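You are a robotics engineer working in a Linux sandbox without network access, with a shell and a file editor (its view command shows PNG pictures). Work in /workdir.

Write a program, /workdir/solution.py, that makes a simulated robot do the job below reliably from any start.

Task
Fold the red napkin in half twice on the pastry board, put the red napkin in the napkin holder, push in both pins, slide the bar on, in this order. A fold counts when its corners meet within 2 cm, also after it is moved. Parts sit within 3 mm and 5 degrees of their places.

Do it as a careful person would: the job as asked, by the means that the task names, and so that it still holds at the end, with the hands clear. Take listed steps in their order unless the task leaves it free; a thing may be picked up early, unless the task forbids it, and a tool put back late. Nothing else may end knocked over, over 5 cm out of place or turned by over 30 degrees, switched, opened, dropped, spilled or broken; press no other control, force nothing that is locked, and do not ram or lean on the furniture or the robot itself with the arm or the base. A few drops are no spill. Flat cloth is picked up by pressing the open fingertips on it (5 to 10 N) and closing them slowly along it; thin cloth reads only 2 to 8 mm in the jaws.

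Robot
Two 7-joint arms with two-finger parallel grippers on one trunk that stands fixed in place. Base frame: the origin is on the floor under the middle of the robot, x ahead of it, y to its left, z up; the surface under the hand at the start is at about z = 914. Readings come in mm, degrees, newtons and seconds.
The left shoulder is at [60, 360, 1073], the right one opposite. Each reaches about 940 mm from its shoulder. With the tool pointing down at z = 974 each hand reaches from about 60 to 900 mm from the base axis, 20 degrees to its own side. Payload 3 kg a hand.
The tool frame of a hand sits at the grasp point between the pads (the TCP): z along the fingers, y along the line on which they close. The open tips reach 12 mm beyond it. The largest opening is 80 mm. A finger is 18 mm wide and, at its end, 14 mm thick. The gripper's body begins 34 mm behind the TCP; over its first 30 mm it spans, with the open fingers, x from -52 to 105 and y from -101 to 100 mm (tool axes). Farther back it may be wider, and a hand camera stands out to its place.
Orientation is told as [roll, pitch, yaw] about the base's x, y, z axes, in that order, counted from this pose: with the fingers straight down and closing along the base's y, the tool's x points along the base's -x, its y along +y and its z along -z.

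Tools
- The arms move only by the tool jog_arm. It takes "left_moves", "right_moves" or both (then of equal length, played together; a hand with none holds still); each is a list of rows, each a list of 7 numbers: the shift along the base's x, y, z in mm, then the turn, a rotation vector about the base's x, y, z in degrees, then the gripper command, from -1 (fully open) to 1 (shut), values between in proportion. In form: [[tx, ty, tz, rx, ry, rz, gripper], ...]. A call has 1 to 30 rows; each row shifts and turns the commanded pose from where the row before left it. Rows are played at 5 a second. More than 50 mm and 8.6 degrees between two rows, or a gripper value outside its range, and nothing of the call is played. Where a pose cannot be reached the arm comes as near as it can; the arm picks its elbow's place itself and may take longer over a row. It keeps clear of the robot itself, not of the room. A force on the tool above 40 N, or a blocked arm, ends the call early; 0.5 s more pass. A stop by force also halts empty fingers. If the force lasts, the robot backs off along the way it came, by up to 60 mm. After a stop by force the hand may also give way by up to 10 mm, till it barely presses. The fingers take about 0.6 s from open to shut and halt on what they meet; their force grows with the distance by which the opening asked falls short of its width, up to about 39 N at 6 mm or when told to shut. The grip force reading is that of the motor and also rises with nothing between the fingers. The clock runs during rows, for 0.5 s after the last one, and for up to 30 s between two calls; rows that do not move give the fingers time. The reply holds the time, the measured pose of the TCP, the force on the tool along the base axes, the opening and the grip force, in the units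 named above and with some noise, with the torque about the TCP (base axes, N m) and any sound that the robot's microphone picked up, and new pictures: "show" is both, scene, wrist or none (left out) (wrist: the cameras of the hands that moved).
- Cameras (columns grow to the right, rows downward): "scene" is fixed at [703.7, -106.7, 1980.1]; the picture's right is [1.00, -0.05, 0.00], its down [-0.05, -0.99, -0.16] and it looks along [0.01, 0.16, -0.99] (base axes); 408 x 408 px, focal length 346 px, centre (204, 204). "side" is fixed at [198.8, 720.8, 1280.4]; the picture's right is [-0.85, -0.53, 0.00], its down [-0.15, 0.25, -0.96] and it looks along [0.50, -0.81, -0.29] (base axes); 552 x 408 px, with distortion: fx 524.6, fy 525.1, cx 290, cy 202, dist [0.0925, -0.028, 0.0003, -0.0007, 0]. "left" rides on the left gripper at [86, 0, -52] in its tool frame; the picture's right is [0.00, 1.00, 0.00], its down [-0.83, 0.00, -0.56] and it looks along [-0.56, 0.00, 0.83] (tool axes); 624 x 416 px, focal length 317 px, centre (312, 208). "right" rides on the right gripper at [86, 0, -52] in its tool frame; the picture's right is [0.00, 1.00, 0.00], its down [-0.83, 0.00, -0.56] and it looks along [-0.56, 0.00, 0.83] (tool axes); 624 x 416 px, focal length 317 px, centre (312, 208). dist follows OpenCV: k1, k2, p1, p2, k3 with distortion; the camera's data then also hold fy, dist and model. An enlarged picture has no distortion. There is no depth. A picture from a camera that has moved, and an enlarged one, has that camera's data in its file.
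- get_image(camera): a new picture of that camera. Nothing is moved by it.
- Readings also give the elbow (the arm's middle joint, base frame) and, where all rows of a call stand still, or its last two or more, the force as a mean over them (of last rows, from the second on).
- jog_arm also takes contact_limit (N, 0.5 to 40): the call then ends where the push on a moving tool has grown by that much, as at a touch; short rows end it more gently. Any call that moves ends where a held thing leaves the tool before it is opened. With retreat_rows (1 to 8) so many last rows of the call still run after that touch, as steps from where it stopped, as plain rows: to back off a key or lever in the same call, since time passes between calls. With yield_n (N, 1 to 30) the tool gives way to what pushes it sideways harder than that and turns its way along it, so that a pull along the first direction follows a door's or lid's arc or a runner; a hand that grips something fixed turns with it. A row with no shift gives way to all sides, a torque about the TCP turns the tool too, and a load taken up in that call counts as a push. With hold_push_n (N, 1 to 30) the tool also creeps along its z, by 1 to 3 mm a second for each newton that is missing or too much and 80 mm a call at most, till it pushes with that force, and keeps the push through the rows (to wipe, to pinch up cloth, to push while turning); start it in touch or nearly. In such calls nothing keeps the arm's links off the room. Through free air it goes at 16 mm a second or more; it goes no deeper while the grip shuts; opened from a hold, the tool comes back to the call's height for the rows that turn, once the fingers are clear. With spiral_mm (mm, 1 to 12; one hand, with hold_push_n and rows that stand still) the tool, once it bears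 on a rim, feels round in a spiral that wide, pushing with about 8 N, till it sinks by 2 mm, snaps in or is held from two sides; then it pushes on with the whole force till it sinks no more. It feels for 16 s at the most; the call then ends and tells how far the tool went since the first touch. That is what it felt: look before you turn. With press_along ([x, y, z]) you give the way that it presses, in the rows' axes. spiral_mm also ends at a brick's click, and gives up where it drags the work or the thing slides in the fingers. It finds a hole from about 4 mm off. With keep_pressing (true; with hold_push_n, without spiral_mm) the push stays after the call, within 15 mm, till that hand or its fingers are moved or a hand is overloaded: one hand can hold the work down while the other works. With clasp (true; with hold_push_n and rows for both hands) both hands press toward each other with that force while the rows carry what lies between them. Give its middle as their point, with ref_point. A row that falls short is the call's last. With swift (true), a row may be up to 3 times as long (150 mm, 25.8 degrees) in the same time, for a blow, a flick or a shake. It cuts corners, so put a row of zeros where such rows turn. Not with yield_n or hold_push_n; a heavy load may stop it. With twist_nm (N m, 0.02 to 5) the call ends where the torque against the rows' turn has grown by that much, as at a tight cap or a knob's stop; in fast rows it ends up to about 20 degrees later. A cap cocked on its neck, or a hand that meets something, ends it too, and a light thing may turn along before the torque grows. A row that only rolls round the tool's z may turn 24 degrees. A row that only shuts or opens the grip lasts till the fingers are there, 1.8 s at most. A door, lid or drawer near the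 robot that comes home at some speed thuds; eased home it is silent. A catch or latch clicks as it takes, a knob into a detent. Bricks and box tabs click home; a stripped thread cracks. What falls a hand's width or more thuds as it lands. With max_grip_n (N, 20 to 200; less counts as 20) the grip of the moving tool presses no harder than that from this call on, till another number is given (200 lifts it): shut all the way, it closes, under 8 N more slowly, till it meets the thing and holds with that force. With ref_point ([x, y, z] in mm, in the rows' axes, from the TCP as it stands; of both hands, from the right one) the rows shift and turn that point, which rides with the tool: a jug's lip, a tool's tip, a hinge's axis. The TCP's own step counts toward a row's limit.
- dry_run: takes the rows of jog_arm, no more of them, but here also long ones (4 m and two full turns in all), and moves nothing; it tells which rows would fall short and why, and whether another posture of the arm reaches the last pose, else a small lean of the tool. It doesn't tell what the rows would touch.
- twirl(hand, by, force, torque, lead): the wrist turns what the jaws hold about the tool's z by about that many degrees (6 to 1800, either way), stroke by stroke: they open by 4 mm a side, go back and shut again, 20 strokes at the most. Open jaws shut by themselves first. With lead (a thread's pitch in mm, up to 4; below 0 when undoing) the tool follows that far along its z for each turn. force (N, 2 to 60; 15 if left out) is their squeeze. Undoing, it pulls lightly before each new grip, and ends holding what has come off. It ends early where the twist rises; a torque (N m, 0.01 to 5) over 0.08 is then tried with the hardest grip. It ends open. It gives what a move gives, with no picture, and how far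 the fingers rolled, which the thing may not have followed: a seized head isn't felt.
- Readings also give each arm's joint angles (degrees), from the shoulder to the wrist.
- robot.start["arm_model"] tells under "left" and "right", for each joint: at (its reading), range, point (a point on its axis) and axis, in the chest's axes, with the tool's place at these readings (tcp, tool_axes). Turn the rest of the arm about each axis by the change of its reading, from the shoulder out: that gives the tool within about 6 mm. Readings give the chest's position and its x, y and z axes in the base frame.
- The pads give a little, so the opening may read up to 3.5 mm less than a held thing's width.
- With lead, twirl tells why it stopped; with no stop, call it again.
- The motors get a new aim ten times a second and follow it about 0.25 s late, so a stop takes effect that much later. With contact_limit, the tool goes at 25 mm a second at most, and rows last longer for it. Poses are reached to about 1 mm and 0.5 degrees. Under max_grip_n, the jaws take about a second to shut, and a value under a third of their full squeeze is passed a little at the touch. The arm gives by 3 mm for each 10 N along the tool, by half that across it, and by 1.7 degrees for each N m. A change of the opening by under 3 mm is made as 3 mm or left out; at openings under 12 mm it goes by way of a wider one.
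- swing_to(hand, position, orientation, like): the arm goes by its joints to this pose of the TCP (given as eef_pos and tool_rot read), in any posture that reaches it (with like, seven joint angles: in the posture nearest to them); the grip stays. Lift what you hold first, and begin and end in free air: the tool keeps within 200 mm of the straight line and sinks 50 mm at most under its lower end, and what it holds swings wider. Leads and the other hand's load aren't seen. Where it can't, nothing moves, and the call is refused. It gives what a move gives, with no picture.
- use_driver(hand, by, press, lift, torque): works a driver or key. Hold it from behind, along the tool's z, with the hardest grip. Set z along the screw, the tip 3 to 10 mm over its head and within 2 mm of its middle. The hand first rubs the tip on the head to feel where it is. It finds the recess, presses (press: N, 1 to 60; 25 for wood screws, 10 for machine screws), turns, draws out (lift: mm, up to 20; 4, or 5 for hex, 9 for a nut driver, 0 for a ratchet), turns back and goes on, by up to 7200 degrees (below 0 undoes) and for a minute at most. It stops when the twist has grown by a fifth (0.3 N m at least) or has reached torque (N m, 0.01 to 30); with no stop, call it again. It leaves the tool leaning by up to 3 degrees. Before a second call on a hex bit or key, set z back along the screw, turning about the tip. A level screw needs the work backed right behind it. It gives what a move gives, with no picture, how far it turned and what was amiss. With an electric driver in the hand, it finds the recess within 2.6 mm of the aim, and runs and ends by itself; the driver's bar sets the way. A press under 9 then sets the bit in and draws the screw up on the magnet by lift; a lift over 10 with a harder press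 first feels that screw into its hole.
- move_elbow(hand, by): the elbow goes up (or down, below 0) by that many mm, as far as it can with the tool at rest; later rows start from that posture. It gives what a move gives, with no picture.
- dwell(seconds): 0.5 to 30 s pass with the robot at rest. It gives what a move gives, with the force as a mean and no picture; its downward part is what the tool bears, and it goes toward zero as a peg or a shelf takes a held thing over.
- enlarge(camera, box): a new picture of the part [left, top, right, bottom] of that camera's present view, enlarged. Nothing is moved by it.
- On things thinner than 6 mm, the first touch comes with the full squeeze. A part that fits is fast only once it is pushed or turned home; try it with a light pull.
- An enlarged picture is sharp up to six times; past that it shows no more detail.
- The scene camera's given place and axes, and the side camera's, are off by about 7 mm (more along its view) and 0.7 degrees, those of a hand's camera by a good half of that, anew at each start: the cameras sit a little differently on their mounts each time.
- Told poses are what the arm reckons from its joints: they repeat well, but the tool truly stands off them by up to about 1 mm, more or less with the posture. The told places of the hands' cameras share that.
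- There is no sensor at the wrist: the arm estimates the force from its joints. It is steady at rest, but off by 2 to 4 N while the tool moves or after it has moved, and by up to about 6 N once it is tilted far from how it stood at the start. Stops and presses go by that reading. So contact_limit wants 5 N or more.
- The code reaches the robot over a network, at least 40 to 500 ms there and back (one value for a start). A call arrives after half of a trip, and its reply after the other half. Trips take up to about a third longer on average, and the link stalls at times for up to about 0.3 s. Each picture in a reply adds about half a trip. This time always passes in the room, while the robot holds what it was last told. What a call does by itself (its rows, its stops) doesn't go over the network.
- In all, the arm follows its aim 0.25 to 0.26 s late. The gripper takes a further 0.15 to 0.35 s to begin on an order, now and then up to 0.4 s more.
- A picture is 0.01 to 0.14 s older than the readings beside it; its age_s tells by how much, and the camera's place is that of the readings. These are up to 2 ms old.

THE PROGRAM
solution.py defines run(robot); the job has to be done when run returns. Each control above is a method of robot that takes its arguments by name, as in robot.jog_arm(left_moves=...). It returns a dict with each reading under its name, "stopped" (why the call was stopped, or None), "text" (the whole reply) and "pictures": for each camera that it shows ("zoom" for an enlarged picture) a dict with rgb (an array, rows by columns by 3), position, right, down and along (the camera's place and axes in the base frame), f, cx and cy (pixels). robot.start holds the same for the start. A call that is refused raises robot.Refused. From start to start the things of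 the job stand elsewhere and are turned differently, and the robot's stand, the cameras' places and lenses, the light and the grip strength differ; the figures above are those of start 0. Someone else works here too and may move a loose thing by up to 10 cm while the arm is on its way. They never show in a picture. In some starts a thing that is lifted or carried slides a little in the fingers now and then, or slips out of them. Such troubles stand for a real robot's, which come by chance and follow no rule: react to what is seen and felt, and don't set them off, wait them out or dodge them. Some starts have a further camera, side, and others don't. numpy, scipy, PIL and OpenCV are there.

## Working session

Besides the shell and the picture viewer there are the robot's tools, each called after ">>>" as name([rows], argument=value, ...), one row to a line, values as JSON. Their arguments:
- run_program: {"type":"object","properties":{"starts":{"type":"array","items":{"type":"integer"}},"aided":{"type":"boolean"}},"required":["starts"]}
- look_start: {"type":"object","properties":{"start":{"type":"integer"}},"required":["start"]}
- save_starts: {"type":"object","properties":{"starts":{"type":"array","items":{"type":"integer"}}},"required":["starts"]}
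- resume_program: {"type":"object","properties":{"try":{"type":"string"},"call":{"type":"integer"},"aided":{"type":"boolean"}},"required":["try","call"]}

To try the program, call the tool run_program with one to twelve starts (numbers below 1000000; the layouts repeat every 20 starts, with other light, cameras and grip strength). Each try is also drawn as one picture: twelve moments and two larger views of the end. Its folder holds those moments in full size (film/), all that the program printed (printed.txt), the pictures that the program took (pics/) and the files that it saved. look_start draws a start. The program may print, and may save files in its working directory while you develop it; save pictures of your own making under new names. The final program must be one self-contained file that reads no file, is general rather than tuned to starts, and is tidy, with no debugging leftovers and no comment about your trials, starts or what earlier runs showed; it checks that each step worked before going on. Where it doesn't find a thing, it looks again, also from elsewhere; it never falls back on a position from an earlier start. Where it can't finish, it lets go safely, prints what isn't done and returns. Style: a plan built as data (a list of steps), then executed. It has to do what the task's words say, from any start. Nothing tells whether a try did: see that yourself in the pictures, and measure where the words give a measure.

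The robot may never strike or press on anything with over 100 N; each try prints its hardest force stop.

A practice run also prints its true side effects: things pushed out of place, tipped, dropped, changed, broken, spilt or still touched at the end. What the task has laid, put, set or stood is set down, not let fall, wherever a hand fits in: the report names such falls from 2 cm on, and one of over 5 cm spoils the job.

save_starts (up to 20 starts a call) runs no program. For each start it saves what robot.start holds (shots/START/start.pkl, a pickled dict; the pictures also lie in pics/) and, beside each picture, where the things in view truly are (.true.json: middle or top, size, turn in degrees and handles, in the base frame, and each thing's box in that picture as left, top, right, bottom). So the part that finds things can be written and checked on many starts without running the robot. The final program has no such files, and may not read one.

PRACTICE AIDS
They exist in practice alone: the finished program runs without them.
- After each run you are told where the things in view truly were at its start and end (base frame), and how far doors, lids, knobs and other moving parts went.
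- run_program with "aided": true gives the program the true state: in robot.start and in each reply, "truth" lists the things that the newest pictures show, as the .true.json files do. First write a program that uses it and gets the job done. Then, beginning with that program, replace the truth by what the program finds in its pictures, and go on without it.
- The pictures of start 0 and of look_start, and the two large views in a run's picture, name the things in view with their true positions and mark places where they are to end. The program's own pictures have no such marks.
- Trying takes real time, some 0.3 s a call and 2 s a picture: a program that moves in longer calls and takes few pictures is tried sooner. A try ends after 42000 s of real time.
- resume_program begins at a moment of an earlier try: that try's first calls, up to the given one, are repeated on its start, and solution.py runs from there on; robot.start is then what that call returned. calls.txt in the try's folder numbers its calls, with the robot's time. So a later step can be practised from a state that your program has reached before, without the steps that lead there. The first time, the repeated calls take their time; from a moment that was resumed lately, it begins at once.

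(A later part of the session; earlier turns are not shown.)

```bash
cd /workdir && cat src/4_cloth.py
```

```text
# ---------------------------------------------------------------- the job

class Job:
    """The robot, and what it has found out so far."""

    def __init__(self, robot):
        self.robot = robot
        self.arms = Arms(robot)
        self.mount = {h: np.zeros(6) for h in HANDS}
        self.stone = {}
        self.board = self.holder = self.napkin = None
        self.surveyed = None    # the arms' reply at the last survey
        self.attempt = 0        # how often the present step has been tried before
        self.stray = None       # where a part was last known to be after it got away

    def view(self, hand):
        picture = self.robot.get_image(camera=hand)["pictures"][hand]
        if hand not in self.stone:
            self.stone[hand] = stone_tone(picture["rgb"])
        return View(picture, self.arms.pose(hand), self.arms.gap(hand), self.mount[hand],
                    self.stone[hand])


def mirrored(hand, x, y, z, yaw, lean=0.0, azimuth=0.0):
    """A pose given for the left hand, as either hand takes it on its own side."""
    side = SIDE[hand]
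    return vec(x, y * side, z), tool(yaw * side, lean, azimuth * side)


def aside(hand):
    return mirrored(hand, 600, 330, 1090, -90)


def reaching(hand, p, yaw, azimuth=None):
    """The most upright axes with that yaw in which a hand reaches a point."""
    azimuth = heading(p - SHOULDER[hand]) if azimuth is None else azimuth
    return tool(yaw, least_lean(hand, (p, yaw, azimuth)), azimuth)


def calibrate(job):
    views = {h: [] for h in HANDS}
    for pose in [(560, 230, 1150, 0), (660, 190, 1030, -60, 20, 120), (700, 210, 1060, -70),
                 (660, 190, 1020, -150)]:
        job.arms.move({h: mirrored(h, *pose) for h in HANDS})
        for hand in HANDS:
            views[hand].append(job.view(hand))
    job.mount = {h: fit_mount(views[h]) for h in HANDS}


# ---------------------------------------------------------------- the napkin

CLOTH_TCP = BOARD_TOP + TIP
HANG = 142      # the height at which a napkin held by its crease hangs clear of the board
# Legs (lean of the hand at the end, [(distance back, height), ...]) by which it is laid down.
FIRST_LAY = [(12, [(0, HANG)]), (12, [(32, 112), (80, 68), (150, 8)])]
SECOND_LAY = [(0, [(0, HANG), (5, 132), (75, 116)]), (12, [(135, 70), (200, 8)])]


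def look_at_board(job):
    for x, y, z in [(700, 130, 1130), (740, 170, 1230), (640, 230, 1230)]:
        job.arms.opening.update(dict.fromkeys(HANDS, 80))
        job.arms.move({h: mirrored(h, x, y, z, -90) for h in HANDS})
        views = [job.view(h) for h in HANDS]
        with suppress(Failed):
            job.board = find_board(views)
            return views
    raise Failed("the pastry board is not in view")


def survey(job):
    """The napkin as it lies on the board; it is looked at anew once the arms have moved."""
    if job.surveyed is not job.arms.reply:
        views = look_at_board(job)
        job.napkin = napkin_rect(napkin_outline(views, job.board), job.board.yaw)
        job.surveyed = job.arms.reply
    return job.napkin


def measures(job, length, width):
    """Whether the napkin's outline has these shares of its full size."""
    napkin = survey(job)
    return all(-28 < size - share * NAPKIN < 14
               for size, share in ((napkin.length, length), (napkin.width, width)))


def check_held(job, hands):
    for hand in hands:
        if not job.arms.holds(hand):
            raise Failed(f"the {hand} hand holds nothing")


def gather(job, hands):
    """Draw all layers under the open fingertips up into a ridge, then grip that by its sides."""
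    arms = job.arms
    touch = arms.press(dict.fromkeys(hands, 9), BOARD_TOP + 1)
    arms.play({h: [arms.aim[h]] * 15 for h in hands}, open_to=28)
    arms.move({h: (at(arms.aim[h][0], touch[h] + 9), None) for h in hands}, step=6)
    arms.jaws(hands, 0)


def hang_and_lay(job, way, grips, legs):
    """Lift a ridge till both halves hang, then lay them down as one, going back along a way.

    grips gives for each hand its place across the way and its axes.
    """
    arms = job.arms
    for lean, leg in legs:
        check_held(job, grips)
        arms.move({h: (*[way.point(-back, across, up) for back, up in leg],
                       turn(-lean * way.w) @ axes) for h, (across, axes) in grips.items()}, step=12)
    check_held(job, grips)
    arms.jaws(grips, 50)
    arms.shift(dict.fromkeys(grips, 50 * Z - 12 * way.u), step=15)


def fold_once(job):
    """Both hands lift the open napkin by the line across its middle."""
    if not measures(job, 1, 1):
        raise Failed("the napkin does not lie open")
    arms, board, napkin, inset = job.arms, job.board, job.napkin, 45
    arms.opening.update(dict.fromkeys(HANDS, 40))
    arms.move({h: (napkin.point(0, (napkin.width / 2 - inset) * SIDE[h], 55),
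                   tool(napkin.yaw - 90 * SIDE[h])) for h in HANDS})
    arms.press(dict.fromkeys(HANDS, 7), BOARD_TOP + 1)
    arms.jaws(HANDS, 0, rows=2)
    arms.shift(dict.fromkeys(HANDS, 20 * Z), step=10)
    way = Rect(at(board.point(max(5, 770 - board.centre[0]), 8), CLOTH_TCP), board.yaw)
    grips = {h: ((NAPKIN / 2 - inset - 2) * SIDE[h], tool(way.yaw - 90 * SIDE[h])) for h in HANDS}
    hang_and_lay(job, way, grips, FIRST_LAY)


def fold_again(job):
    """The right hand lifts the strip by its middle and lays the new crease toward the holder."""
    if not measures(job, 0.5, 1):
        raise Failed("the napkin does not lie folded in half")
    arms, board, napkin = job.arms, job.board, job.napkin
    way = Rect(at(board.point(-80, 65), CLOTH_TCP), board.yaw + 90)
    lean = least_lean(RIGHT, (way.point(0, 0, HANG), board.yaw, board.yaw))
    axes = tool(napkin.yaw, lean)
    arms.move({RIGHT: (napkin.point(0, 0, 45) - TIP * axes[:, 2], axes), LEFT: aside(LEFT)})
    gather(job, [RIGHT])
    arms.shift({RIGHT: 110 * Z}, step=12)
    hang_and_lay(job, way, {RIGHT: (0, tool(board.yaw, lean))}, SECOND_LAY)


def slide_napkin(job, hand, centre, by, surface, end_yaw):
    """Press on the napkin's middle with open fingers, then shift and turn it as one piece."""
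    arms = job.arms
    lean = least_lean(hand, (centre + 50 * Z, end_yaw, end_yaw))
    arms.opening[hand] = 80
    arms.move({hand: (at(job.napkin.centre, surface + 60), tool(end_yaw - by, lean)),
               OTHER[hand]: aside(OTHER[hand])})
    arms.press({hand: 8}, surface)
    goal = at(centre, arms.aim[hand][0][2])
    for yaw in (end_yaw - 0.45 * by, end_yaw):
        arms.move({hand: (goal, tool(yaw, lean))}, step=10, turn_step=6.5)
    arms.shift({hand: 50 * Z})


def look_for_holder(job):
    """Find the holder with the right hand's camera. Gives the view that showed it."""
    middle = job.holder.centre if job.holder else vec(690, -325, 0)
    for x, y, z in [(0, -45, 1095), (0, -120, 1190), (-40, 20, 1190)]:
        job.arms.opening[RIGHT] = 80
        job.arms.move({RIGHT: (at(middle + vec(x, y, 0), z), tool(90)), LEFT: aside(LEFT)})
        view = job.view(RIGHT)
        with suppress(Failed):
            job.holder = find_holder([view])
            return view
    raise Failed("the napkin holder is not in view")


def carry_napkin(job):
    """Pinch the crease that faces the holder and draw the square in, low, so that it stays flat."""
    arms, napkin, holder = job.arms, job.napkin, job.holder
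    opening, inset, roll, follow = [(60, 25, 2.5, 20), (80, 50, 0, 0), (60, 25, 2.5, 0)][CV]
    spot = napkin.point(0, inset - napkin.width / 2)
    arms.opening[RIGHT] = opening
    arms.move({RIGHT: (at(spot, CLOTH_TCP + 60), tool(napkin.yaw, roll, napkin.yaw + 90))})
    if CV == 1:
        gather(job, [RIGHT])
    else:
        touch = arms.press({RIGHT: 8}, BOARD_TOP)[RIGHT]
        spot = arms.aim[RIGHT][0]
        arms.play({RIGHT: [(spot + k * follow * napkin.w, tool(napkin.yaw, roll + 2 * k, napkin.yaw + 90))
                           for k in np.linspace(0, 1, 13)[1:]]}, open_to=20)
        arms.move({RIGHT: (at(arms.aim[RIGHT][0], touch + 6), None)}, step=6)
        arms.jaws([RIGHT], 0)
    check_held(job, [RIGHT])
    arms.move({RIGHT: (at(arms.aim[RIGHT][0] - 25 * napkin.w, CLOTH_TCP + 40), None)}, step=12)
    check_held(job, [RIGHT])
    end = holder.point(0, 45 - napkin.width / 2)
    arms.move({RIGHT: (at(end + 110 * holder.w, CLOTH_TCP + 40), at(end + 30 * holder.w, CLOTH_TCP + 25),
                       at(end, HOLDER_FLOOR + TIP + 7), tool(holder.yaw))}, step=16)
    check_held(job, [RIGHT])
    if CV == 1:
        arms.shift({RIGHT: -5 * Z}, step=3)
    arms.jaws([RIGHT], 70)
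    arms.shift({RIGHT: 50 * Z}, step=20)
    job.napkin = napkin._replace(centre=holder.centre)


def centred_in_holder(job):
    view = look_for_holder(job)
    holder = job.holder
    napkin = job.napkin = find_checks([view], holder.point(0, 0, 8), holder.yaw)
    return norm((napkin.centre - holder.centre)[:2]) < 7 and abs(napkin.yaw - holder.yaw) < 5


def centre_napkin(job):
    by = job.holder.yaw - job.napkin.yaw
    slide_napkin(job, RIGHT, job.holder.centre, by, HOLDER_FLOOR + 4, 90)
```

```bash
cd /workdir && cat src/5_parts.py src/6_plan.py
```

```text
# ---------------------------------------------------------------- the pins and the bar

CARRY = COUNTER + 34    # the height at which a part's underside clears what lies on the counter
PIN_HOLD = 45           # from a pin's foot to the TCP
BAR_HOLD = 15           # from the bar's underside to the TCP
PIN_SHOWING = PIN_LENGTH - SOCKET_DEPTH
LEFT_SPOTS = [(700, 350), (620, 450), (790, 430), (600, 290), (790, 250), (690, 530)]
OTHER_SPOTS = [(680, 120), (680, -80), (660, -260), (660, -420), (830, 60), (830, -200)]


def relay(job):
    """A spot on the board that both hands reach."""
    return job.board.point(70 - BOARD_SIZE / 2)


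def socket(job, end):
    return at(job.holder.point(end * PIN_SPACING / 2), HOLDER_TOP)


def search(job, spots, z, finder):
    """Hold the nearer hand over one spot after another till finder(hand) gives something."""
    for spot in spots:
        hand, p = LEFT if spot[1] > 0 else RIGHT, at(spot, z)
        job.arms.opening[hand] = 80
        with suppress(Failed):
            job.arms.move({hand: (p, reaching(hand, p + 40 * X, -90 * SIDE[hand])),
                           OTHER[hand]: aside(OTHER[hand])})
            return hand, finder(hand)
    raise Failed("the part is nowhere to be seen")


def nearest(points, p, within, name):
    best = min(points, key=lambda q: norm((q - p)[:2]), default=None)
    if best is None or norm((best - p)[:2]) > within:
        raise Failed(f"{name} is not where it should be")
    return best


def exact_socket(view, guess):
    return nearest(find_rings([view], Rect(guess, 0, 40, 40), 0.2), guess, 8, "the socket")


def lower(job, hand, z, limit=7, step=2):
    """Go down toward a height till something is met. Gives the height that is reached."""
    arms = job.arms
    arms.attempt({hand: (at(arms.aim[hand][0], z), None)}, step, contact_limit=limit)
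    return arms.pos(hand)[2]


def check_width(job, hand, width):
    if not width - 3.5 < job.arms.gap(hand) < width + 2:
        raise Failed(f"the part is not in the {hand} hand")


def take(job, hand, width, z):
    """Shut the fingers on a part and lift it."""
    job.arms.jaws([hand], 0)
    check_width(job, hand, width)
    job.arms.move({hand: (at(job.arms.aim[hand][0], z), None)}, step=12)


def let_go(job, hand, rise):
    job.arms.jaws([hand], max(32, job.arms.gap(hand) + 10))
    job.arms.shift({hand: rise * Z}, step=20)


def set_on_board(job, hand, hold):
    """Set down at the relay spot a part whose underside is so far below the TCP."""
    arms, spot, width = job.arms, relay(job), job.arms.gap(hand)
    arms.move({hand: (at(spot, arms.aim[hand][0][2]), tool(job.board.yaw - 90 * SIDE[hand]))}, 30)
    arms.move({hand: (spot + (hold + 9) * Z, None)}, step=15)
    check_width(job, hand, width)
    lower(job, hand, COUNTER + hold - 4, limit=8)
    let_go(job, hand, 45)


def grip_pin(job, hand, foot, height):
    """Home in on an upright pin, take it by its top and lift it clear."""
    arms, top = job.arms, foot[2] + height
    arms.opening[hand] = 32
    for _ in range(4):
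        arms.move({hand: (at(foot, top + 32), tool(-90 * SIDE[hand]))})
        feet = upright_pins(job.view(hand), foot[2], height)
        guess, foot = foot, nearest(feet, foot, 150, "the pin")
        if norm(foot - guess) < 8:
            break
    arms.move({hand: (at(foot, top + 17), None)}, step=20)
    arms.settle([hand])
    arms.move({hand: (at(foot, top - PIN_LENGTH + PIN_HOLD), None)}, step=15)
    take(job, hand, 2 * PIN_RADIUS, CARRY + PIN_HOLD)


def look_for_lying_pin(job, hand):
    views = []
    for by in (-35, 70):
        job.arms.shift({hand: by * X})
        views.append(job.view(hand))
    return lying_pin(*views)


def reach_down(job, hand, spot, axes, opening):
    """Bring the open fingertips down beside a lying pin. Tells whether they got low enough."""
    arms, drop = job.arms, tip_drop(axes, opening)
    arms.opening[hand] = opening
    arms.move({hand: (spot + 75 * Z, axes)})
    arms.move({hand: (spot + (drop + 26) * Z, None)}, step=20)
    arms.settle([hand])
    tips = lower(job, hand, spot[2] + drop - 14, step=3) - drop
    arms.move({hand: (arms.pos(hand) + 0.7 * Z, None)})
    return tips < spot[2] + 2


def bring_lying_pin(job, hand, pin):
    """Take a lying pin by its ends, beside whatever it has rolled against, to the board."""
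    yaw = wrap(pin.yaw, 180) - 90 * SIDE[hand]
    for beside in (0, 7, -7):
        if reach_down(job, hand, pin.point(0, beside), reaching(hand, pin.centre, yaw), 68):
            take(job, hand, PIN_LENGTH, CARRY + TIP)
            return set_on_board(job, hand, TIP)
    raise Failed("the fingers do not get down to the pin")


def stand_up_pin(job, hand, pin):
    """Take a lying pin by one end and swing the hand till the pin stands near the board's edge."""
    arms, side, lean = job.arms, SIDE[hand], 12
    yaw = wrap(pin.yaw + 110 * side, 180) - 110 * side
    if not reach_down(job, hand, pin.centre - 22 * toward(yaw), tool(yaw, lean), 28):
        raise Failed("the fingers do not get down to the pin")
    take(job, hand, 2 * PIN_RADIUS, BOARD_TOP + 30)
    spot = job.board.point(25 - BOARD_SIZE / 2, 40 * side)
    arms.move({hand: (spot + 30 * Z, tool(180, lean))})
    arms.move({hand: (spot + 58 * Z, tool(180, lean - 45))})
    arms.move({hand: (spot + 62 * Z, tool(180, lean - 90))})
    arms.settle([hand])
    lower(job, hand, BOARD_TOP + 38, limit=6, step=1)
    arms.jaws([hand], 32)
    arms.move({hand: (spot + vec(-25, 0, 56), spot + vec(-25, 0, 120), None)}, step=15)
    arms.move({hand: (spot + 130 * Z, tool(180))})
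    arms.move({hand: (spot + 130 * Z, tool(-90 * side))})


def recover_pin(job):
    """Stand a pin that got away on the board again. Tells whether there was one."""
    for _ in range(3):
        if any(upright_pins(view, BOARD_TOP, PIN_LENGTH) for view in look_at_board(job)):
            return True
        try:
            hand, pin = search(job, [job.stray, *OTHER_SPOTS, *LEFT_SPOTS], 1060,
                               partial(look_for_lying_pin, job))
        except Failed:
            return False
        job.stray = relay(job)
        if job.board.margin(pin.centre) > 35 and norm(pin.centre - job.stray) < 60:
            stand_up_pin(job, hand, pin)
        else:
            bring_lying_pin(job, hand, pin)
    return True


def fetch_pin(job):
    """The left hand draws a pin from the block and stands it on the board."""
    if job.stray is not None and recover_pin(job):
        return
    height = PIN_LENGTH - BLOCK_DEPTH
    hand, foot = search(job, LEFT_SPOTS, 1100, lambda h: nearest(
        upright_pins(job.view(h), BLOCK_TOP, height), relay(job), 800, "the pin"))
    grip_pin(job, hand, foot, height)
    set_on_board(job, hand, PIN_HOLD)


def insert_pin(job, end):
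    """The right hand takes the pin from the board and feeds it into a socket."""
    arms, rim, goal = job.arms, HOLDER_TOP + PIN_HOLD, socket(job, end)
    arms.move({LEFT: aside(LEFT), RIGHT: (at(relay(job) - 100 * Y, 1040), tool(90))})
    grip_pin(job, RIGHT, relay(job), PIN_LENGTH)
    for _ in range(3):
        arms.move({RIGHT: (at(goal, rim + 28), None)}, step=30)
        view, guess = job.view(RIGHT), goal
        rings = find_rings([view], Rect(guess, 0, 240, 240), 1.0)
        goal = exact_socket(view, nearest(rings, guess, 112, "the socket"))
        if norm(goal - guess) < 8:
            break
    arms.move({RIGHT: (at(goal, rim + 6), None)}, step=15)
    arms.settle([RIGHT])
    check_width(job, RIGHT, 2 * PIN_RADIUS)
    if lower(job, RIGHT, rim - SOCKET_DEPTH + 2) > rim - 5:
        arms.feel_in(RIGHT)
    if arms.pos(RIGHT)[2] > rim - 1.2:
        raise Failed("the pin does not enter its socket")
    let_go(job, RIGHT, 45)


def pin_stands(job, end):
    """Whether a pin stands in the near (-1) or the far socket."""
    feet = upright_pins(look_for_holder(job), HOLDER_TOP, PIN_SHOWING)
    return any(norm(foot - socket(job, end)) < 10 for foot in feet)


def push_pin_home(job, end):
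    """Press on the pin's head with shut fingers; their height tells whether it is home."""
    arms, head = job.arms, socket(job, end) + PIN_SHOWING * Z
    arms.opening[RIGHT] = 0
    arms.move({RIGHT: (head + (TIP + 20) * Z, tool(90))})
    proud = lower(job, RIGHT, head[2] + TIP - 12, limit=26, step=3) - TIP - head[2]
    arms.shift({RIGHT: 40 * Z})
    if not -5 < proud < 2:
        raise Failed(f"the pin's head is {proud:.0f} mm from its place")


def grip_bar(job, hand, bar, yaw):
    arms = job.arms
    arms.opening[hand] = 32
    arms.move({hand: (bar.centre + 60 * Z, tool(yaw))})
    arms.move({hand: (bar.centre + 38 * Z, None)})
    arms.settle([hand])
    z = bar.centre[2] + BAR_HOLD
    if lower(job, hand, z, limit=10, step=5) > z + 5:
        raise Failed("the fingers do not get round the bar")
    take(job, hand, BAR_WIDTH, max(CARRY + BAR_HOLD, z + 20))


def fetch_bar(job):
    """Lay the bar across the board."""
    arms, spots, levels = job.arms, LEFT_SPOTS, [COUNTER]
    if job.stray is not None:
        look_at_board(job)
        spots, levels = [job.stray, *OTHER_SPOTS, *spots], [COUNTER, BOARD_TOP, HOLDER_TOP]

    def close_look(hand):
        bar = find_bar(job.view(hand), levels)
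        for _ in range(3):
            across = wrap(bar.yaw + 90 + 45 * SIDE[hand], 180) - 45 * SIDE[hand]
            p = bar.centre - 30 * toward(across) + 125 * Z
            arms.move({hand: (p, reaching(hand, p, across))})
            guess, bar = bar, find_bar(job.view(hand), levels, bar.centre)
            if norm(bar.centre - guess.centre) < 15:
                return bar
        raise Failed("the bar is not where it seemed to be")

    hand, bar = search(job, spots, 1120, close_look)
    if norm(bar.centre - relay(job)) > 20 or abs(wrap(bar.yaw - 90, 180)) > 15:
        grip_bar(job, hand, bar, wrap(bar.yaw + 60 * SIDE[hand], 180) - 60 * SIDE[hand])
        set_on_board(job, hand, BAR_HOLD)


def slide_bar_on(job):
    """The right hand takes the bar from the board and lowers it over both pins.

    Bar and pins are each seen a quarter turn before the hand's pose at them, so that what is
    left of the camera's error cancels.
    """
    arms, spot, home = job.arms, relay(job), HOLDER_TOP + BAR_HOLD
    above = home + PIN_SHOWING + 10
    arms.opening[RIGHT] = 32
    arms.move({LEFT: aside(LEFT), RIGHT: (at(spot - 120 * Y, 1040), tool(50))})
    arms.move({RIGHT: (spot + vec(-35, 0, BAR_HEIGHT + 68), tool(0))})
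    bar = bar_on_board(job.view(RIGHT), spot)
    grip_bar(job, RIGHT, bar, wrap(bar.yaw - 90, 180) + 90)
    arms.move({RIGHT: (at(bar.centre - 30 * Y, above), at(job.holder.point(0, -40), above),
                       tool(job.holder.yaw + 90))}, step=30)
    view = job.view(RIGHT)
    job.holder = find_holder([view])
    near, far = [exact_socket(view, socket(job, end)) for end in (-1, 1)]
    arms.move({RIGHT: (at((near + far) / 2, above - 2), tool(heading(far - near) + 180))})
    arms.settle([RIGHT])
    check_width(job, RIGHT, BAR_WIDTH)
    if lower(job, RIGHT, home - 4, limit=9) > home + 4:
        arms.feel_in(RIGHT)
    if arms.pos(RIGHT)[2] > home + 12:
        raise Failed("the bar does not slide down the pins")
    let_go(job, RIGHT, 60)


def bar_is_on(job):
    job.arms.opening[RIGHT] = 80
    job.arms.move({RIGHT: (at(job.holder.point(0, -30), 1095), tool(90)), LEFT: aside(LEFT)})
    view = job.view(RIGHT)
    face = Rect(at(job.holder.centre, HOLDER_TOP + BAR_HEIGHT), job.holder.yaw, BAR_LENGTH,
                BAR_WIDTH)
    return bar_likeness(view, face) > 2


def stand_clear(job):
    job.arms.opening.update(dict.fromkeys(HANDS, 80))
    job.arms.move({h: aside(h) for h in HANDS})


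# ---------------------------------------------------------------- the plan

class Step(NamedTuple):
    """Actions to run in turn, and again if one fails or the goal is not seen to be reached."""
    name: str
    actions: list
    goal: Optional[Callable] = None
    tries: int = 3
    mend: list = []     # what is done before a further try


PLAN = [
    Step("calibrate the hand cameras", [calibrate]),
    Step("fold the napkin in half", [fold_once], partial(measures, length=0.5, width=1)),
    Step("fold the napkin in half again", [fold_again], partial(measures, length=0.5, width=0.5)),
    Step("put the napkin in the holder", [survey, look_for_holder, carry_napkin]),
    Step("centre the napkin in the holder", [centre_napkin], centred_in_holder),
    Step("put in the far pin", [fetch_pin, partial(insert_pin, end=1)],
         partial(pin_stands, end=1), tries=6),
    Step("push the far pin home", [look_for_holder, partial(push_pin_home, end=1)]),
    Step("put in the near pin", [fetch_pin, partial(insert_pin, end=-1)],
         partial(pin_stands, end=-1), tries=6),
    Step("push the near pin home", [look_for_holder, partial(push_pin_home, end=-1)]),
    Step("slide the bar on", [fetch_bar, slide_bar_on], bar_is_on, tries=6),
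    Step("take the hands away", [stand_clear]),
]


def back_off(job):
    """Set down whatever is held, let go and raise the hands."""
    arms = job.arms
    for hand in HANDS:
        gap = arms.gap(hand)
        if arms.opening[hand] == 0:
            job.stray = arms.pos(hand)
        if arms.holds(hand) and gap > 6.5:
            hold = PIN_HOLD if gap < 12 else BAR_HOLD
            with suppress(Failed):
                arms.move({hand: (at(arms.pos(hand), HOLDER_TOP + 65), None)}, step=10)
                set_on_board(job, hand, hold)
            job.stray = arms.pos(hand)
        if arms.holds(hand):
            lower(job, hand, COUNTER + TIP, step=4)
        arms.jaws([hand], min(80, arms.gap(hand) + 30))
        arms.attempt({hand: (at(arms.pos(hand), max(arms.pos(hand)[2], 1040)), None)})


def carry_out(job, step):
    """Tells whether the step's goal was reached."""
    job.stray = None
    for job.attempt in range(step.tries + 1):
        try:
            if step.goal and step.goal(job):
                return True
            if job.attempt < step.tries:
                for action in (step.mend if job.attempt else []) + step.actions:
                    action(job)
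                if not step.goal:
                    return True
        except (Failed, job.robot.Refused) as trouble:
            print(f"{step.name}: {trouble}")
            back_off(job)
    return False


def run(robot):
    job = Job(robot)
    for number, step in enumerate(PLAN):
        if not carry_out(job, step):
            print("Not done:", "; ".join(left.name for left in PLAN[number:]))
            return
    print("Done.")
```

```bash
cd /workdir && cat src/3_vision.py
```

```text
# ---------------------------------------------------------------- pictures

def tones(rgb):
    """Redness, yellowness and lightness of each pixel, as logarithms."""
    r, g, b = np.log(cv2.GaussianBlur(rgb.astype(np.float32), (0, 0), 0.8) + 4).transpose(2, 0, 1)
    return np.dstack([r - g, g - b, r])


def stone_tone(rgb):
    """The tones of the counter in a picture; all colours are judged against them."""
    t = tones(rgb).reshape(-1, 3)
    t = t[(t[:, 0] < 0.35) & (t[:, 1] > -0.05) & (t[:, 1] < 0.38) & (t[:, 2] > 3.9)]
    if len(t) < 1000:
        raise Failed("the counter is not in view")
    return np.median(t, 0)


class View:
    """A hand camera's picture, with the camera's place corrected for its mount."""

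    def __init__(self, picture, pose, gap, mount=np.zeros(6), stone=np.zeros(3)):
        self.f = vec(picture["f"], picture.get("fy", picture["f"]))
        self.middle = vec(picture["cx"], picture["cy"]) - 0.5
        self.rgb = np.ascontiguousarray(picture["rgb"])
        if "dist" in picture:
            lens = np.vstack([np.c_[np.diag(self.f), self.middle], Z])
            self.rgb = cv2.undistort(self.rgb, lens, vec(*picture["dist"]))
        self.told = (vec(*picture["position"]),
                     np.array([picture[k] for k in ("right", "down", "along")], float).T)
        self.set_mount(mount)
        self.tones = (tones(self.rgb) - stone).astype(np.float32)
        self.clear = np.ones(self.rgb.shape[:2], np.uint8)
        finger = [(-3, 14), (16, 14), (-3, -12), (5, -40), (36, -40)]
        for side in (-1, 1):
            body = np.array([(x, side * (gap / 2 + y), z) for y, z in finger for x in (-11, 11)])
            shape = self.pixel(pose[0] + body @ pose[1].T).astype(np.int32)
            cv2.fillConvexPoly(self.clear, cv2.convexHull(shape), 0)

    def set_mount(self, mount):
        eye, axes = self.told
        self.eye, self.axes = eye + axes @ mount[:3], axes @ turn(mount[3:])

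    def pixel(self, points):
        d = (points - self.eye) @ self.axes
        return self.middle + self.f * d[..., :2] / np.maximum(d[..., 2:], 1)

    def point(self, pixels, z):
        d = (pixels - self.middle) / self.f @ self.axes[:, :2].T + self.axes[:, 2]
        return self.eye + d * (z - self.eye[2]) / d[..., 2:]

    def sample(self, points):
        """The tones at a grid of points, and which of them the camera sees."""
        u, v = self.pixel(points).astype(np.float32).transpose(2, 0, 1)
        return (cv2.remap(self.tones, u, v, cv2.INTER_LINEAR, borderMode=cv2.BORDER_REPLICATE),
                cv2.remap(self.clear, u, v, cv2.INTER_NEAREST) > 0)


class Map:
    """A level rectangle as seen from straight above, each spot taken from the nearest view."""

    def __init__(self, views, area, cell=1.0):
        self.cell = cell
        along, across = np.meshgrid(np.arange(-area.length / 2, area.length / 2, cell),
                                    np.arange(-area.width / 2, area.width / 2, cell))
        self.points = area.point(along[..., None], across[..., None])
        merged = np.zeros(self.points.shape, np.float32)
        nearest = np.full(along.shape, np.inf)
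        for view in views:
            colour, seen = view.sample(self.points)
            distance = np.where(seen, np.linalg.norm(self.points - view.eye, axis=2), np.inf)
            merged = np.where((distance < nearest)[..., None], colour, merged)
            nearest = np.minimum(distance, nearest)
        self.seen = np.isfinite(nearest)
        self.red, self.yellow, self.light = cv2.split(merged)


def morph(mask, operation, size):
    disc = cv2.getStructuringElement(cv2.MORPH_ELLIPSE, (size, size))
    return cv2.morphologyEx(mask.astype(np.uint8), operation, disc) > 0


def patches(mask, least):
    """The connected parts of a mask with at least so many cells, largest first."""
    _, labels, stats, _ = cv2.connectedComponentsWithStats(mask.astype(np.uint8))
    sizes = stats[1:, cv2.CC_STAT_AREA]
    return [labels == k + 1 for k in np.argsort(-sizes)[:20] if sizes[k] >= least]


def peaks(score, least, count, apart=9):
    """Rows and columns of the highest local maxima."""
    top = (score >= cv2.dilate(score, np.ones((apart, apart)))) & (score > least)
    cells = np.argwhere(top)[np.argsort(-score[top])[:count]]
    return cells[:, 0], cells[:, 1]


def worktop(z):
    """The stretch of counter that the arms can work on."""
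    return Rect(vec(765, 0, z), 0, 510, 1300)


def matching_pixels(a, b):
    """Pairs of pixels at which two views show the same speck on the counter."""
    half, search = 14, 16
    maps = [Map([view], worktop(COUNTER + 4)) for view in (a, b)]
    detail = [cv2.GaussianBlur(m.light - m.red, (0, 0), 1.2)
              - cv2.GaussianBlur(m.light - m.red, (0, 0), 7) for m in maps]
    both = cv2.erode((maps[0].seen & maps[1].seen).astype(np.uint8), np.ones((41, 41)))
    wide = half + search
    both = np.pad(both[wide:-wide, wide:-wide], wide)
    specks = cv2.goodFeaturesToTrack(detail[0], 250, 0.002, 14, mask=both, blockSize=9)
    pairs = []
    for x, y in [] if specks is None else specks[:, 0].astype(int):
        score = cv2.matchTemplate(detail[1][y - wide:y + wide + 1, x - wide:x + wide + 1],
                                  detail[0][y - half:y + half + 1, x - half:x + half + 1],
                                  cv2.TM_CCOEFF_NORMED)
        j, i = np.unravel_index(score.argmax(), score.shape)
        if score[j, i] > 0.8 and 0 < i < 2 * search and 0 < j < 2 * search:
            fine = [(p - r) / (2 * (p - 2 * q + r) - 1e-9)
                    for p, q, r in (score[j, i - 1:i + 2], score[j - 1:j + 2, i])]
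            spot = maps[0].points[y, x]
            pairs.append([a.pixel(spot), b.pixel(spot + at(vec(i, j) - search + fine, 0))])
    return np.reshape(pairs, (-1, 2, 2))


def triangulate(a, in_a, b, in_b):
    """Where two views' rays through pairs of pixels pass closest, and by how much they miss."""
    low, high = [(a.point(in_a, z) - b.point(in_b, z))[:, :2] for z in (COUNTER, COUNTER + 1)]
    rate = high - low
    height = -(low * rate).sum(1, keepdims=True) / ((rate * rate).sum(1, keepdims=True) + 5e-4)
    return a.point(in_a, COUNTER + height), low + rate * height


def fit_mount(views):
    """The shift and turn of a camera on its mount that make its views agree."""
    pairs = [(a, b, matching_pixels(a, b)) for a, b in itertools.combinations(views, 2)]
    if sum(len(pixels) for _, _, pixels in pairs) < 40:
        raise Failed("the hand camera's views have too little in common")

    def misfit(mount):
        for view in views:
            view.set_mount(mount)
        errors = [0.3 * mount / vec(4, 4, 4, 0.4, 0.4, 0.4)]
        for a, b, pixels in pairs:
            points, miss = triangulate(a, pixels[:, 0], b, pixels[:, 1])
            errors += [miss.ravel(), 0.2 * np.tanh((points[:, 2] - COUNTER) / 3)]
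        return np.concatenate(errors)

    return least_squares(misfit, np.zeros(6), loss="soft_l1", f_scale=0.4).x


# ---------------------------------------------------------------- finding things

def yellowish(top):
    """Wood and brass, as against cloth, steel and stone. Shade makes everything yellower."""
    return top.yellow > np.clip(0.14 - 0.14 * top.light, 0.07, 0.27)


def red_checks(top):
    return morph(top.seen & (top.red - top.yellow > 0.45), cv2.MORPH_OPEN, 5)


def dyed_cloth(top):
    """The napkin's red and pink stripes, where they are lit well enough to tell from stone."""
    dyed = (top.red - 1.3 * top.yellow > 0.13) & (top.yellow < 0.07) & (top.light > -1.3)
    return morph(dyed & top.seen, cv2.MORPH_OPEN, 5) | red_checks(top)


def find_board(views):
    top = Map(views, worktop(BOARD_TOP))
    wood = top.seen & yellowish(top) & (top.yellow - top.red > 0.02) & (top.light > -0.9)
    wood = morph(wood, cv2.MORPH_OPEN, 7)
    for part in patches(morph(wood | dyed_cloth(top), cv2.MORPH_CLOSE, 5), 30000):
        if np.any(part & wood):
            board = bounding_rect(top.points[part & wood])
            if max(abs(board.length - BOARD_SIZE), abs(board.width - BOARD_SIZE)) < 16:
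                return Rect(board.centre, board.yaw, BOARD_SIZE, BOARD_SIZE)
    raise Failed("the pastry board is not in full view")


def napkin_outline(views, board):
    """Points on the napkin's visible edge, as it lies on the board."""
    top = Map(views, Rect(board.point(0, 0, 2), board.yaw, BOARD_SIZE + 220, BOARD_SIZE + 220))
    checks = red_checks(top)
    plain = (top.seen & ~yellowish(top) & (board.margin(top.points) > 6)
             & (cv2.distanceTransform(np.uint8(~checks), cv2.DIST_L2, 3) < 50))
    cloth = morph(morph(dyed_cloth(top) | plain, cv2.MORPH_CLOSE, 3), cv2.MORPH_OPEN, 3)
    parts = [part for part in patches(cloth, 2000) if np.count_nonzero(part & checks) > 400]
    if not parts:
        raise Failed("the napkin is not in view")
    contours, _ = cv2.findContours(np.uint8(parts[0]), cv2.RETR_EXTERNAL, cv2.CHAIN_APPROX_NONE)
    x, y = max(contours, key=len)[:, 0].T
    visible = morph(top.seen, cv2.MORPH_ERODE, 5)[y, x]
    if not visible.any():
        raise Failed("the napkin's edge is not in view")
    return top.points[y[visible], x[visible]]


def napkin_rect(outline, yaw):
    """The rectangle along whose sides most of an outline runs."""
    box = bounding_rect(outline, yaw)

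    def rect(p):
        return Rect(box.point(p[0], p[1]), box.yaw + p[2], box.length + p[3], box.width + p[4])

    return rect(least_squares(lambda p: np.r_[rect(p).margin(outline), 0.1 * p], np.zeros(5),
                              loss="cauchy", f_scale=3).x)


def find_checks(views, near, yaw):
    """The field of red checks on the folded napkin. Its centre is their centre of area."""
    top = Map(views, Rect(near, yaw, 440, 440))
    checks = morph(red_checks(top), cv2.MORPH_OPEN, 7)
    fields = patches(morph(checks, cv2.MORPH_DILATE, 37), 10000)
    if not fields:
        raise Failed("the napkin is not in view")
    points = top.points[checks & fields[0]]
    return bounding_rect(points, yaw)._replace(centre=points.mean(0))


def napkin_corner(outline, guess, out_a, out_b):
    """Where the two edges meet that face out_a and out_b, near a guess."""
    near = outline[np.linalg.norm((outline - guess)[:, :2], axis=1) < 50]
    if len(near) < 20:
        raise Failed("the napkin's corner is not where it was")
    tip = near[np.argmax(near @ (out_a + out_b))]
    if norm((tip - guess)[:2]) > 42:
        raise Failed("the napkin's corner is not where it was")
    near = outline[np.linalg.norm(outline - tip, axis=1) < 28] - tip
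    return tip + sum(out * np.percentile(near @ out, 92) for out in (out_a, out_b))


def ring_kernel(cell, *bands):
    """A filter that adds up weighted means over (inner radius, outer radius, weight) bands."""
    n = math.ceil(max(band[1] for band in bands) / cell) + 1
    radius = np.hypot(*np.mgrid[-n:n + 1, -n:n + 1])
    kernel = np.zeros(radius.shape)
    for inner, outer, weight in bands:
        band = np.clip(np.minimum(radius - inner / cell, outer / cell - radius) + 0.5, 0, 1)
        kernel += weight * band / band.sum()
    return kernel


def find_rings(views, area, cell):
    """Middles of the brass rings in an area, the clearest first."""
    top = Map(views, area, cell)
    brass = np.clip((top.yellow - top.red - 0.05) / 0.3, 0, 1) * top.seen
    score = cv2.filter2D(brass, -1, ring_kernel(cell, (5, 8, 1), (8, 11, -1)))
    score = cv2.GaussianBlur(score, (0, 0), 0.7 / cell)
    return top.points[peaks(score, 0.25, 12, round(24 / cell))]


def find_holder(views, area=worktop(HOLDER_TOP), cell=1.0):
    """The holder's floor, with u along the line through its two sockets."""
    for a, b in itertools.combinations(find_rings(views, area, cell), 2):
        if abs(norm(a - b) - PIN_SPACING) < 7:
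            holder = Rect(at((a + b) / 2, HOLDER_FLOOR), wrap(heading(b - a), 180),
                          HOLDER_INSIDE, HOLDER_INSIDE)
            walls = [Map(views, Rect(p, holder.yaw, 10, 180), 2) for p in (a, b)]
            redness = [np.median(wall.red[wall.seen]) for wall in walls]
            if min(redness) > -0.05 and max(redness) > 0.12:    # glare may bleach one wall
                return holder
    raise Failed("the napkin holder's sockets are not in view")


def brass_streaks(view):
    """The pixels of each patch of brass in a view."""
    red, yellow, light = cv2.split(view.tones)
    brass = (yellow - 0.5 * red > 0.42) & (light > -1.9) & (view.clear > 0)
    brass = morph(morph(brass, cv2.MORPH_CLOSE, 5), cv2.MORPH_OPEN, 3)
    return [np.argwhere(part)[:, ::-1].astype(float) for part in patches(brass, 60)]


def fit_silhouette(view, corners, count, contrast):
    """Fit a convex body to a picture. Gives its parameters and the mean contrast along its edge.

    corners(parameters) are the body's points; contrast compares the tones inside and outside.
    """
    image = cv2.GaussianBlur(view.tones, (0, 0), 0.8)

    def misfit(parameters):
        hull = cv2.convexHull(view.pixel(corners(parameters)).astype(np.float32))[:, 0]
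        sides = np.roll(hull, -1, 0) - hull
        lengths = np.linalg.norm(sides, axis=1) + 1e-6
        ends = np.cumsum(lengths)
        way = (np.arange(400) + 0.5) / 400 * ends[-1]
        k = np.searchsorted(ends, way)
        edge = hull[k] + sides[k] * (1 - (ends[k] - way) / lengths[k])[:, None]
        out = sides[k][:, ::-1] * [1, -1] / lengths[k][:, None]
        u, v = np.float32([edge - 2 * out, edge + 2 * out]).transpose(2, 0, 1)
        seen = cv2.remap(view.clear, u, v, cv2.INTER_NEAREST).all(0)
        return -float(np.mean(contrast(*cv2.remap(image, u, v, cv2.INTER_LINEAR)) * seen))

    simplex = np.vstack([np.zeros(count), np.eye(count)])
    best = minimize(misfit, simplex[0], method="Nelder-Mead",
                    options=dict(initial_simplex=simplex, xatol=0.03, fatol=1e-4))
    return best.x, -best.fun


def brass_contrast(inside, outside):
    return np.tanh((inside - outside) @ vec(-0.5, 1, 0) / 0.4)


def any_contrast(inside, outside):
    return np.tanh(np.linalg.norm((inside - outside) * vec(1.5, 1.5, 1), axis=-1) / 0.4)


def upright_pins(view, ground, height):
    """Feet of the pins that stand so high above a level."""
    rim = np.array([toward(a) for a in range(0, 360, 20)])
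    body = np.vstack([rim * PIN_RADIUS, rim * PIN_RADIUS + Z * (height - 1),
                      rim * (PIN_RADIUS - 1) + Z * height])
    feet = []
    for pixels in brass_streaks(view):
        low, high = view.point(pixels, ground), view.point(pixels, ground + height)
        away = unit(at(low.mean(0) - view.eye, 0))
        by_foot = ((low - view.eye) @ away).min() + PIN_RADIUS
        by_head = ((high - view.eye) @ away).max() - PIN_RADIUS
        guess = at(view.eye + away * by_head, ground)
        if abs(by_foot - by_head) < 10 and worktop(ground).margin(guess) > 0:
            p, contrast = fit_silhouette(view, lambda p: guess + at(p, 0) + body, 2, brass_contrast)
            if contrast > 0.3:
                feet.append(guess + at(p, 0))
    return feet


def streak_ends(pixels):
    middle = pixels.mean(0)
    spread, axes = np.linalg.eigh(np.cov(pixels.T))
    return middle + np.outer([-1, 1], axes[:, 1] * math.sqrt(3 * spread[1]))


def lying_pin(a, b):
    """The axis of a pin that lies on its side, from two views."""
    for in_a, in_b in itertools.product(*[map(streak_ends, brass_streaks(v)) for v in (a, b)]):
        for order in (1, -1):
            (p, q), miss = triangulate(a, in_a, b, in_b[::order])
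            pin = Rect((p + q) / 2, wrap(heading(q - p), 180), PIN_LENGTH, 2 * PIN_RADIUS)
            if (np.abs(miss).max() < 4 and abs(norm((q - p)[:2]) - PIN_LENGTH) < 8
                    and abs(q[2] - p[2]) < 28 and COUNTER - 5 < pin.centre[2] < HOLDER_TOP + 10):
                return pin
    raise Failed("no pin lies in view")


def bar_likeness(view, face):
    """How well a level rectangle passes for the bar's top: grey, smooth and sharply edged."""
    top = Map([view], face._replace(length=face.length + 15, width=face.width + 13))
    body = np.s_[11:-10, 30:-30]
    if top.seen[body].mean() < 0.7 or np.median(top.yellow[body] + 0.1 * top.light[body]) > 0.17:
        return 0.0
    image = np.dstack([top.red, top.yellow, top.light])
    across = np.linalg.norm(cv2.blur(image[2:] - image[:-2], (21, 1)), axis=2)[:, 15:-15]
    along = np.linalg.norm(np.mean(image[9:-8, 2:] - image[9:-8, :-2], 0), axis=1)
    edges = [np.median(across[2:10], 1).max(), np.median(across[-10:-2], 1).max(),
             along[2:11].max(), along[-11:-2].max()]
    grain = np.linalg.norm(np.diff(cv2.blur(image, (3, 3))[body][:, ::4], 2, axis=1), axis=2)
    return float(np.prod(edges) ** 0.25 / (np.median(grain) + 0.01))


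def find_bar(view, levels, expected=None):
    """The bar's underside, about on one of the levels. Pairs of dark spots are tried as holes."""
    best, bar = 0.0, None
    for level in levels:
        top = Map([view], worktop(level + BAR_HEIGHT))
        darkness = cv2.filter2D(top.light, -1, ring_kernel(1, (0, 4.5, -1), (6, 9, 1)))
        darkness *= morph(top.seen, cv2.MORPH_ERODE, 11) & (cv2.blur(top.red, (15, 15)) < 0.2)
        cells = peaks(darkness, 0.15, 100)
        holes = zip(top.points[cells], np.minimum(darkness[cells], 0.6) / 0.6)
        for (a, dark_a), (b, dark_b) in itertools.combinations(holes, 2):
            scale = norm(a - b) / PIN_SPACING
            if abs(scale - 1) < 0.04:
                face = Rect((a + b) / 2, wrap(heading(b - a), 180), BAR_LENGTH * scale, BAR_WIDTH)
                score = bar_likeness(view, face) * math.sqrt(dark_a * dark_b)
                middle = view.eye + (face.centre - view.eye) / scale - BAR_HEIGHT * Z
                if expected is not None and norm(middle - expected) < 15:
                    score *= 2
                if score > best:
                    best, bar = score, Rect(middle, face.yaw, BAR_LENGTH, BAR_WIDTH)
    if best < 4.5:
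        raise Failed("the bar is not in view")
    return bar


def bar_on_board(view, expected):
    """The exact place of the bar, from the outline of its top against the wood."""
    rough = find_bar(view, [BOARD_TOP], expected)
    middle = view.point(view.pixel(rough.centre + BAR_HEIGHT * Z), BOARD_TOP + BAR_HEIGHT)

    def face(p):
        return rough._replace(centre=middle + at(p, 0), yaw=rough.yaw + p[2] / 2)

    p, _ = fit_silhouette(view, lambda p: face(p).corners(), 3, any_contrast)
    return face(p)._replace(centre=at(face(p).centre, BOARD_TOP))
```

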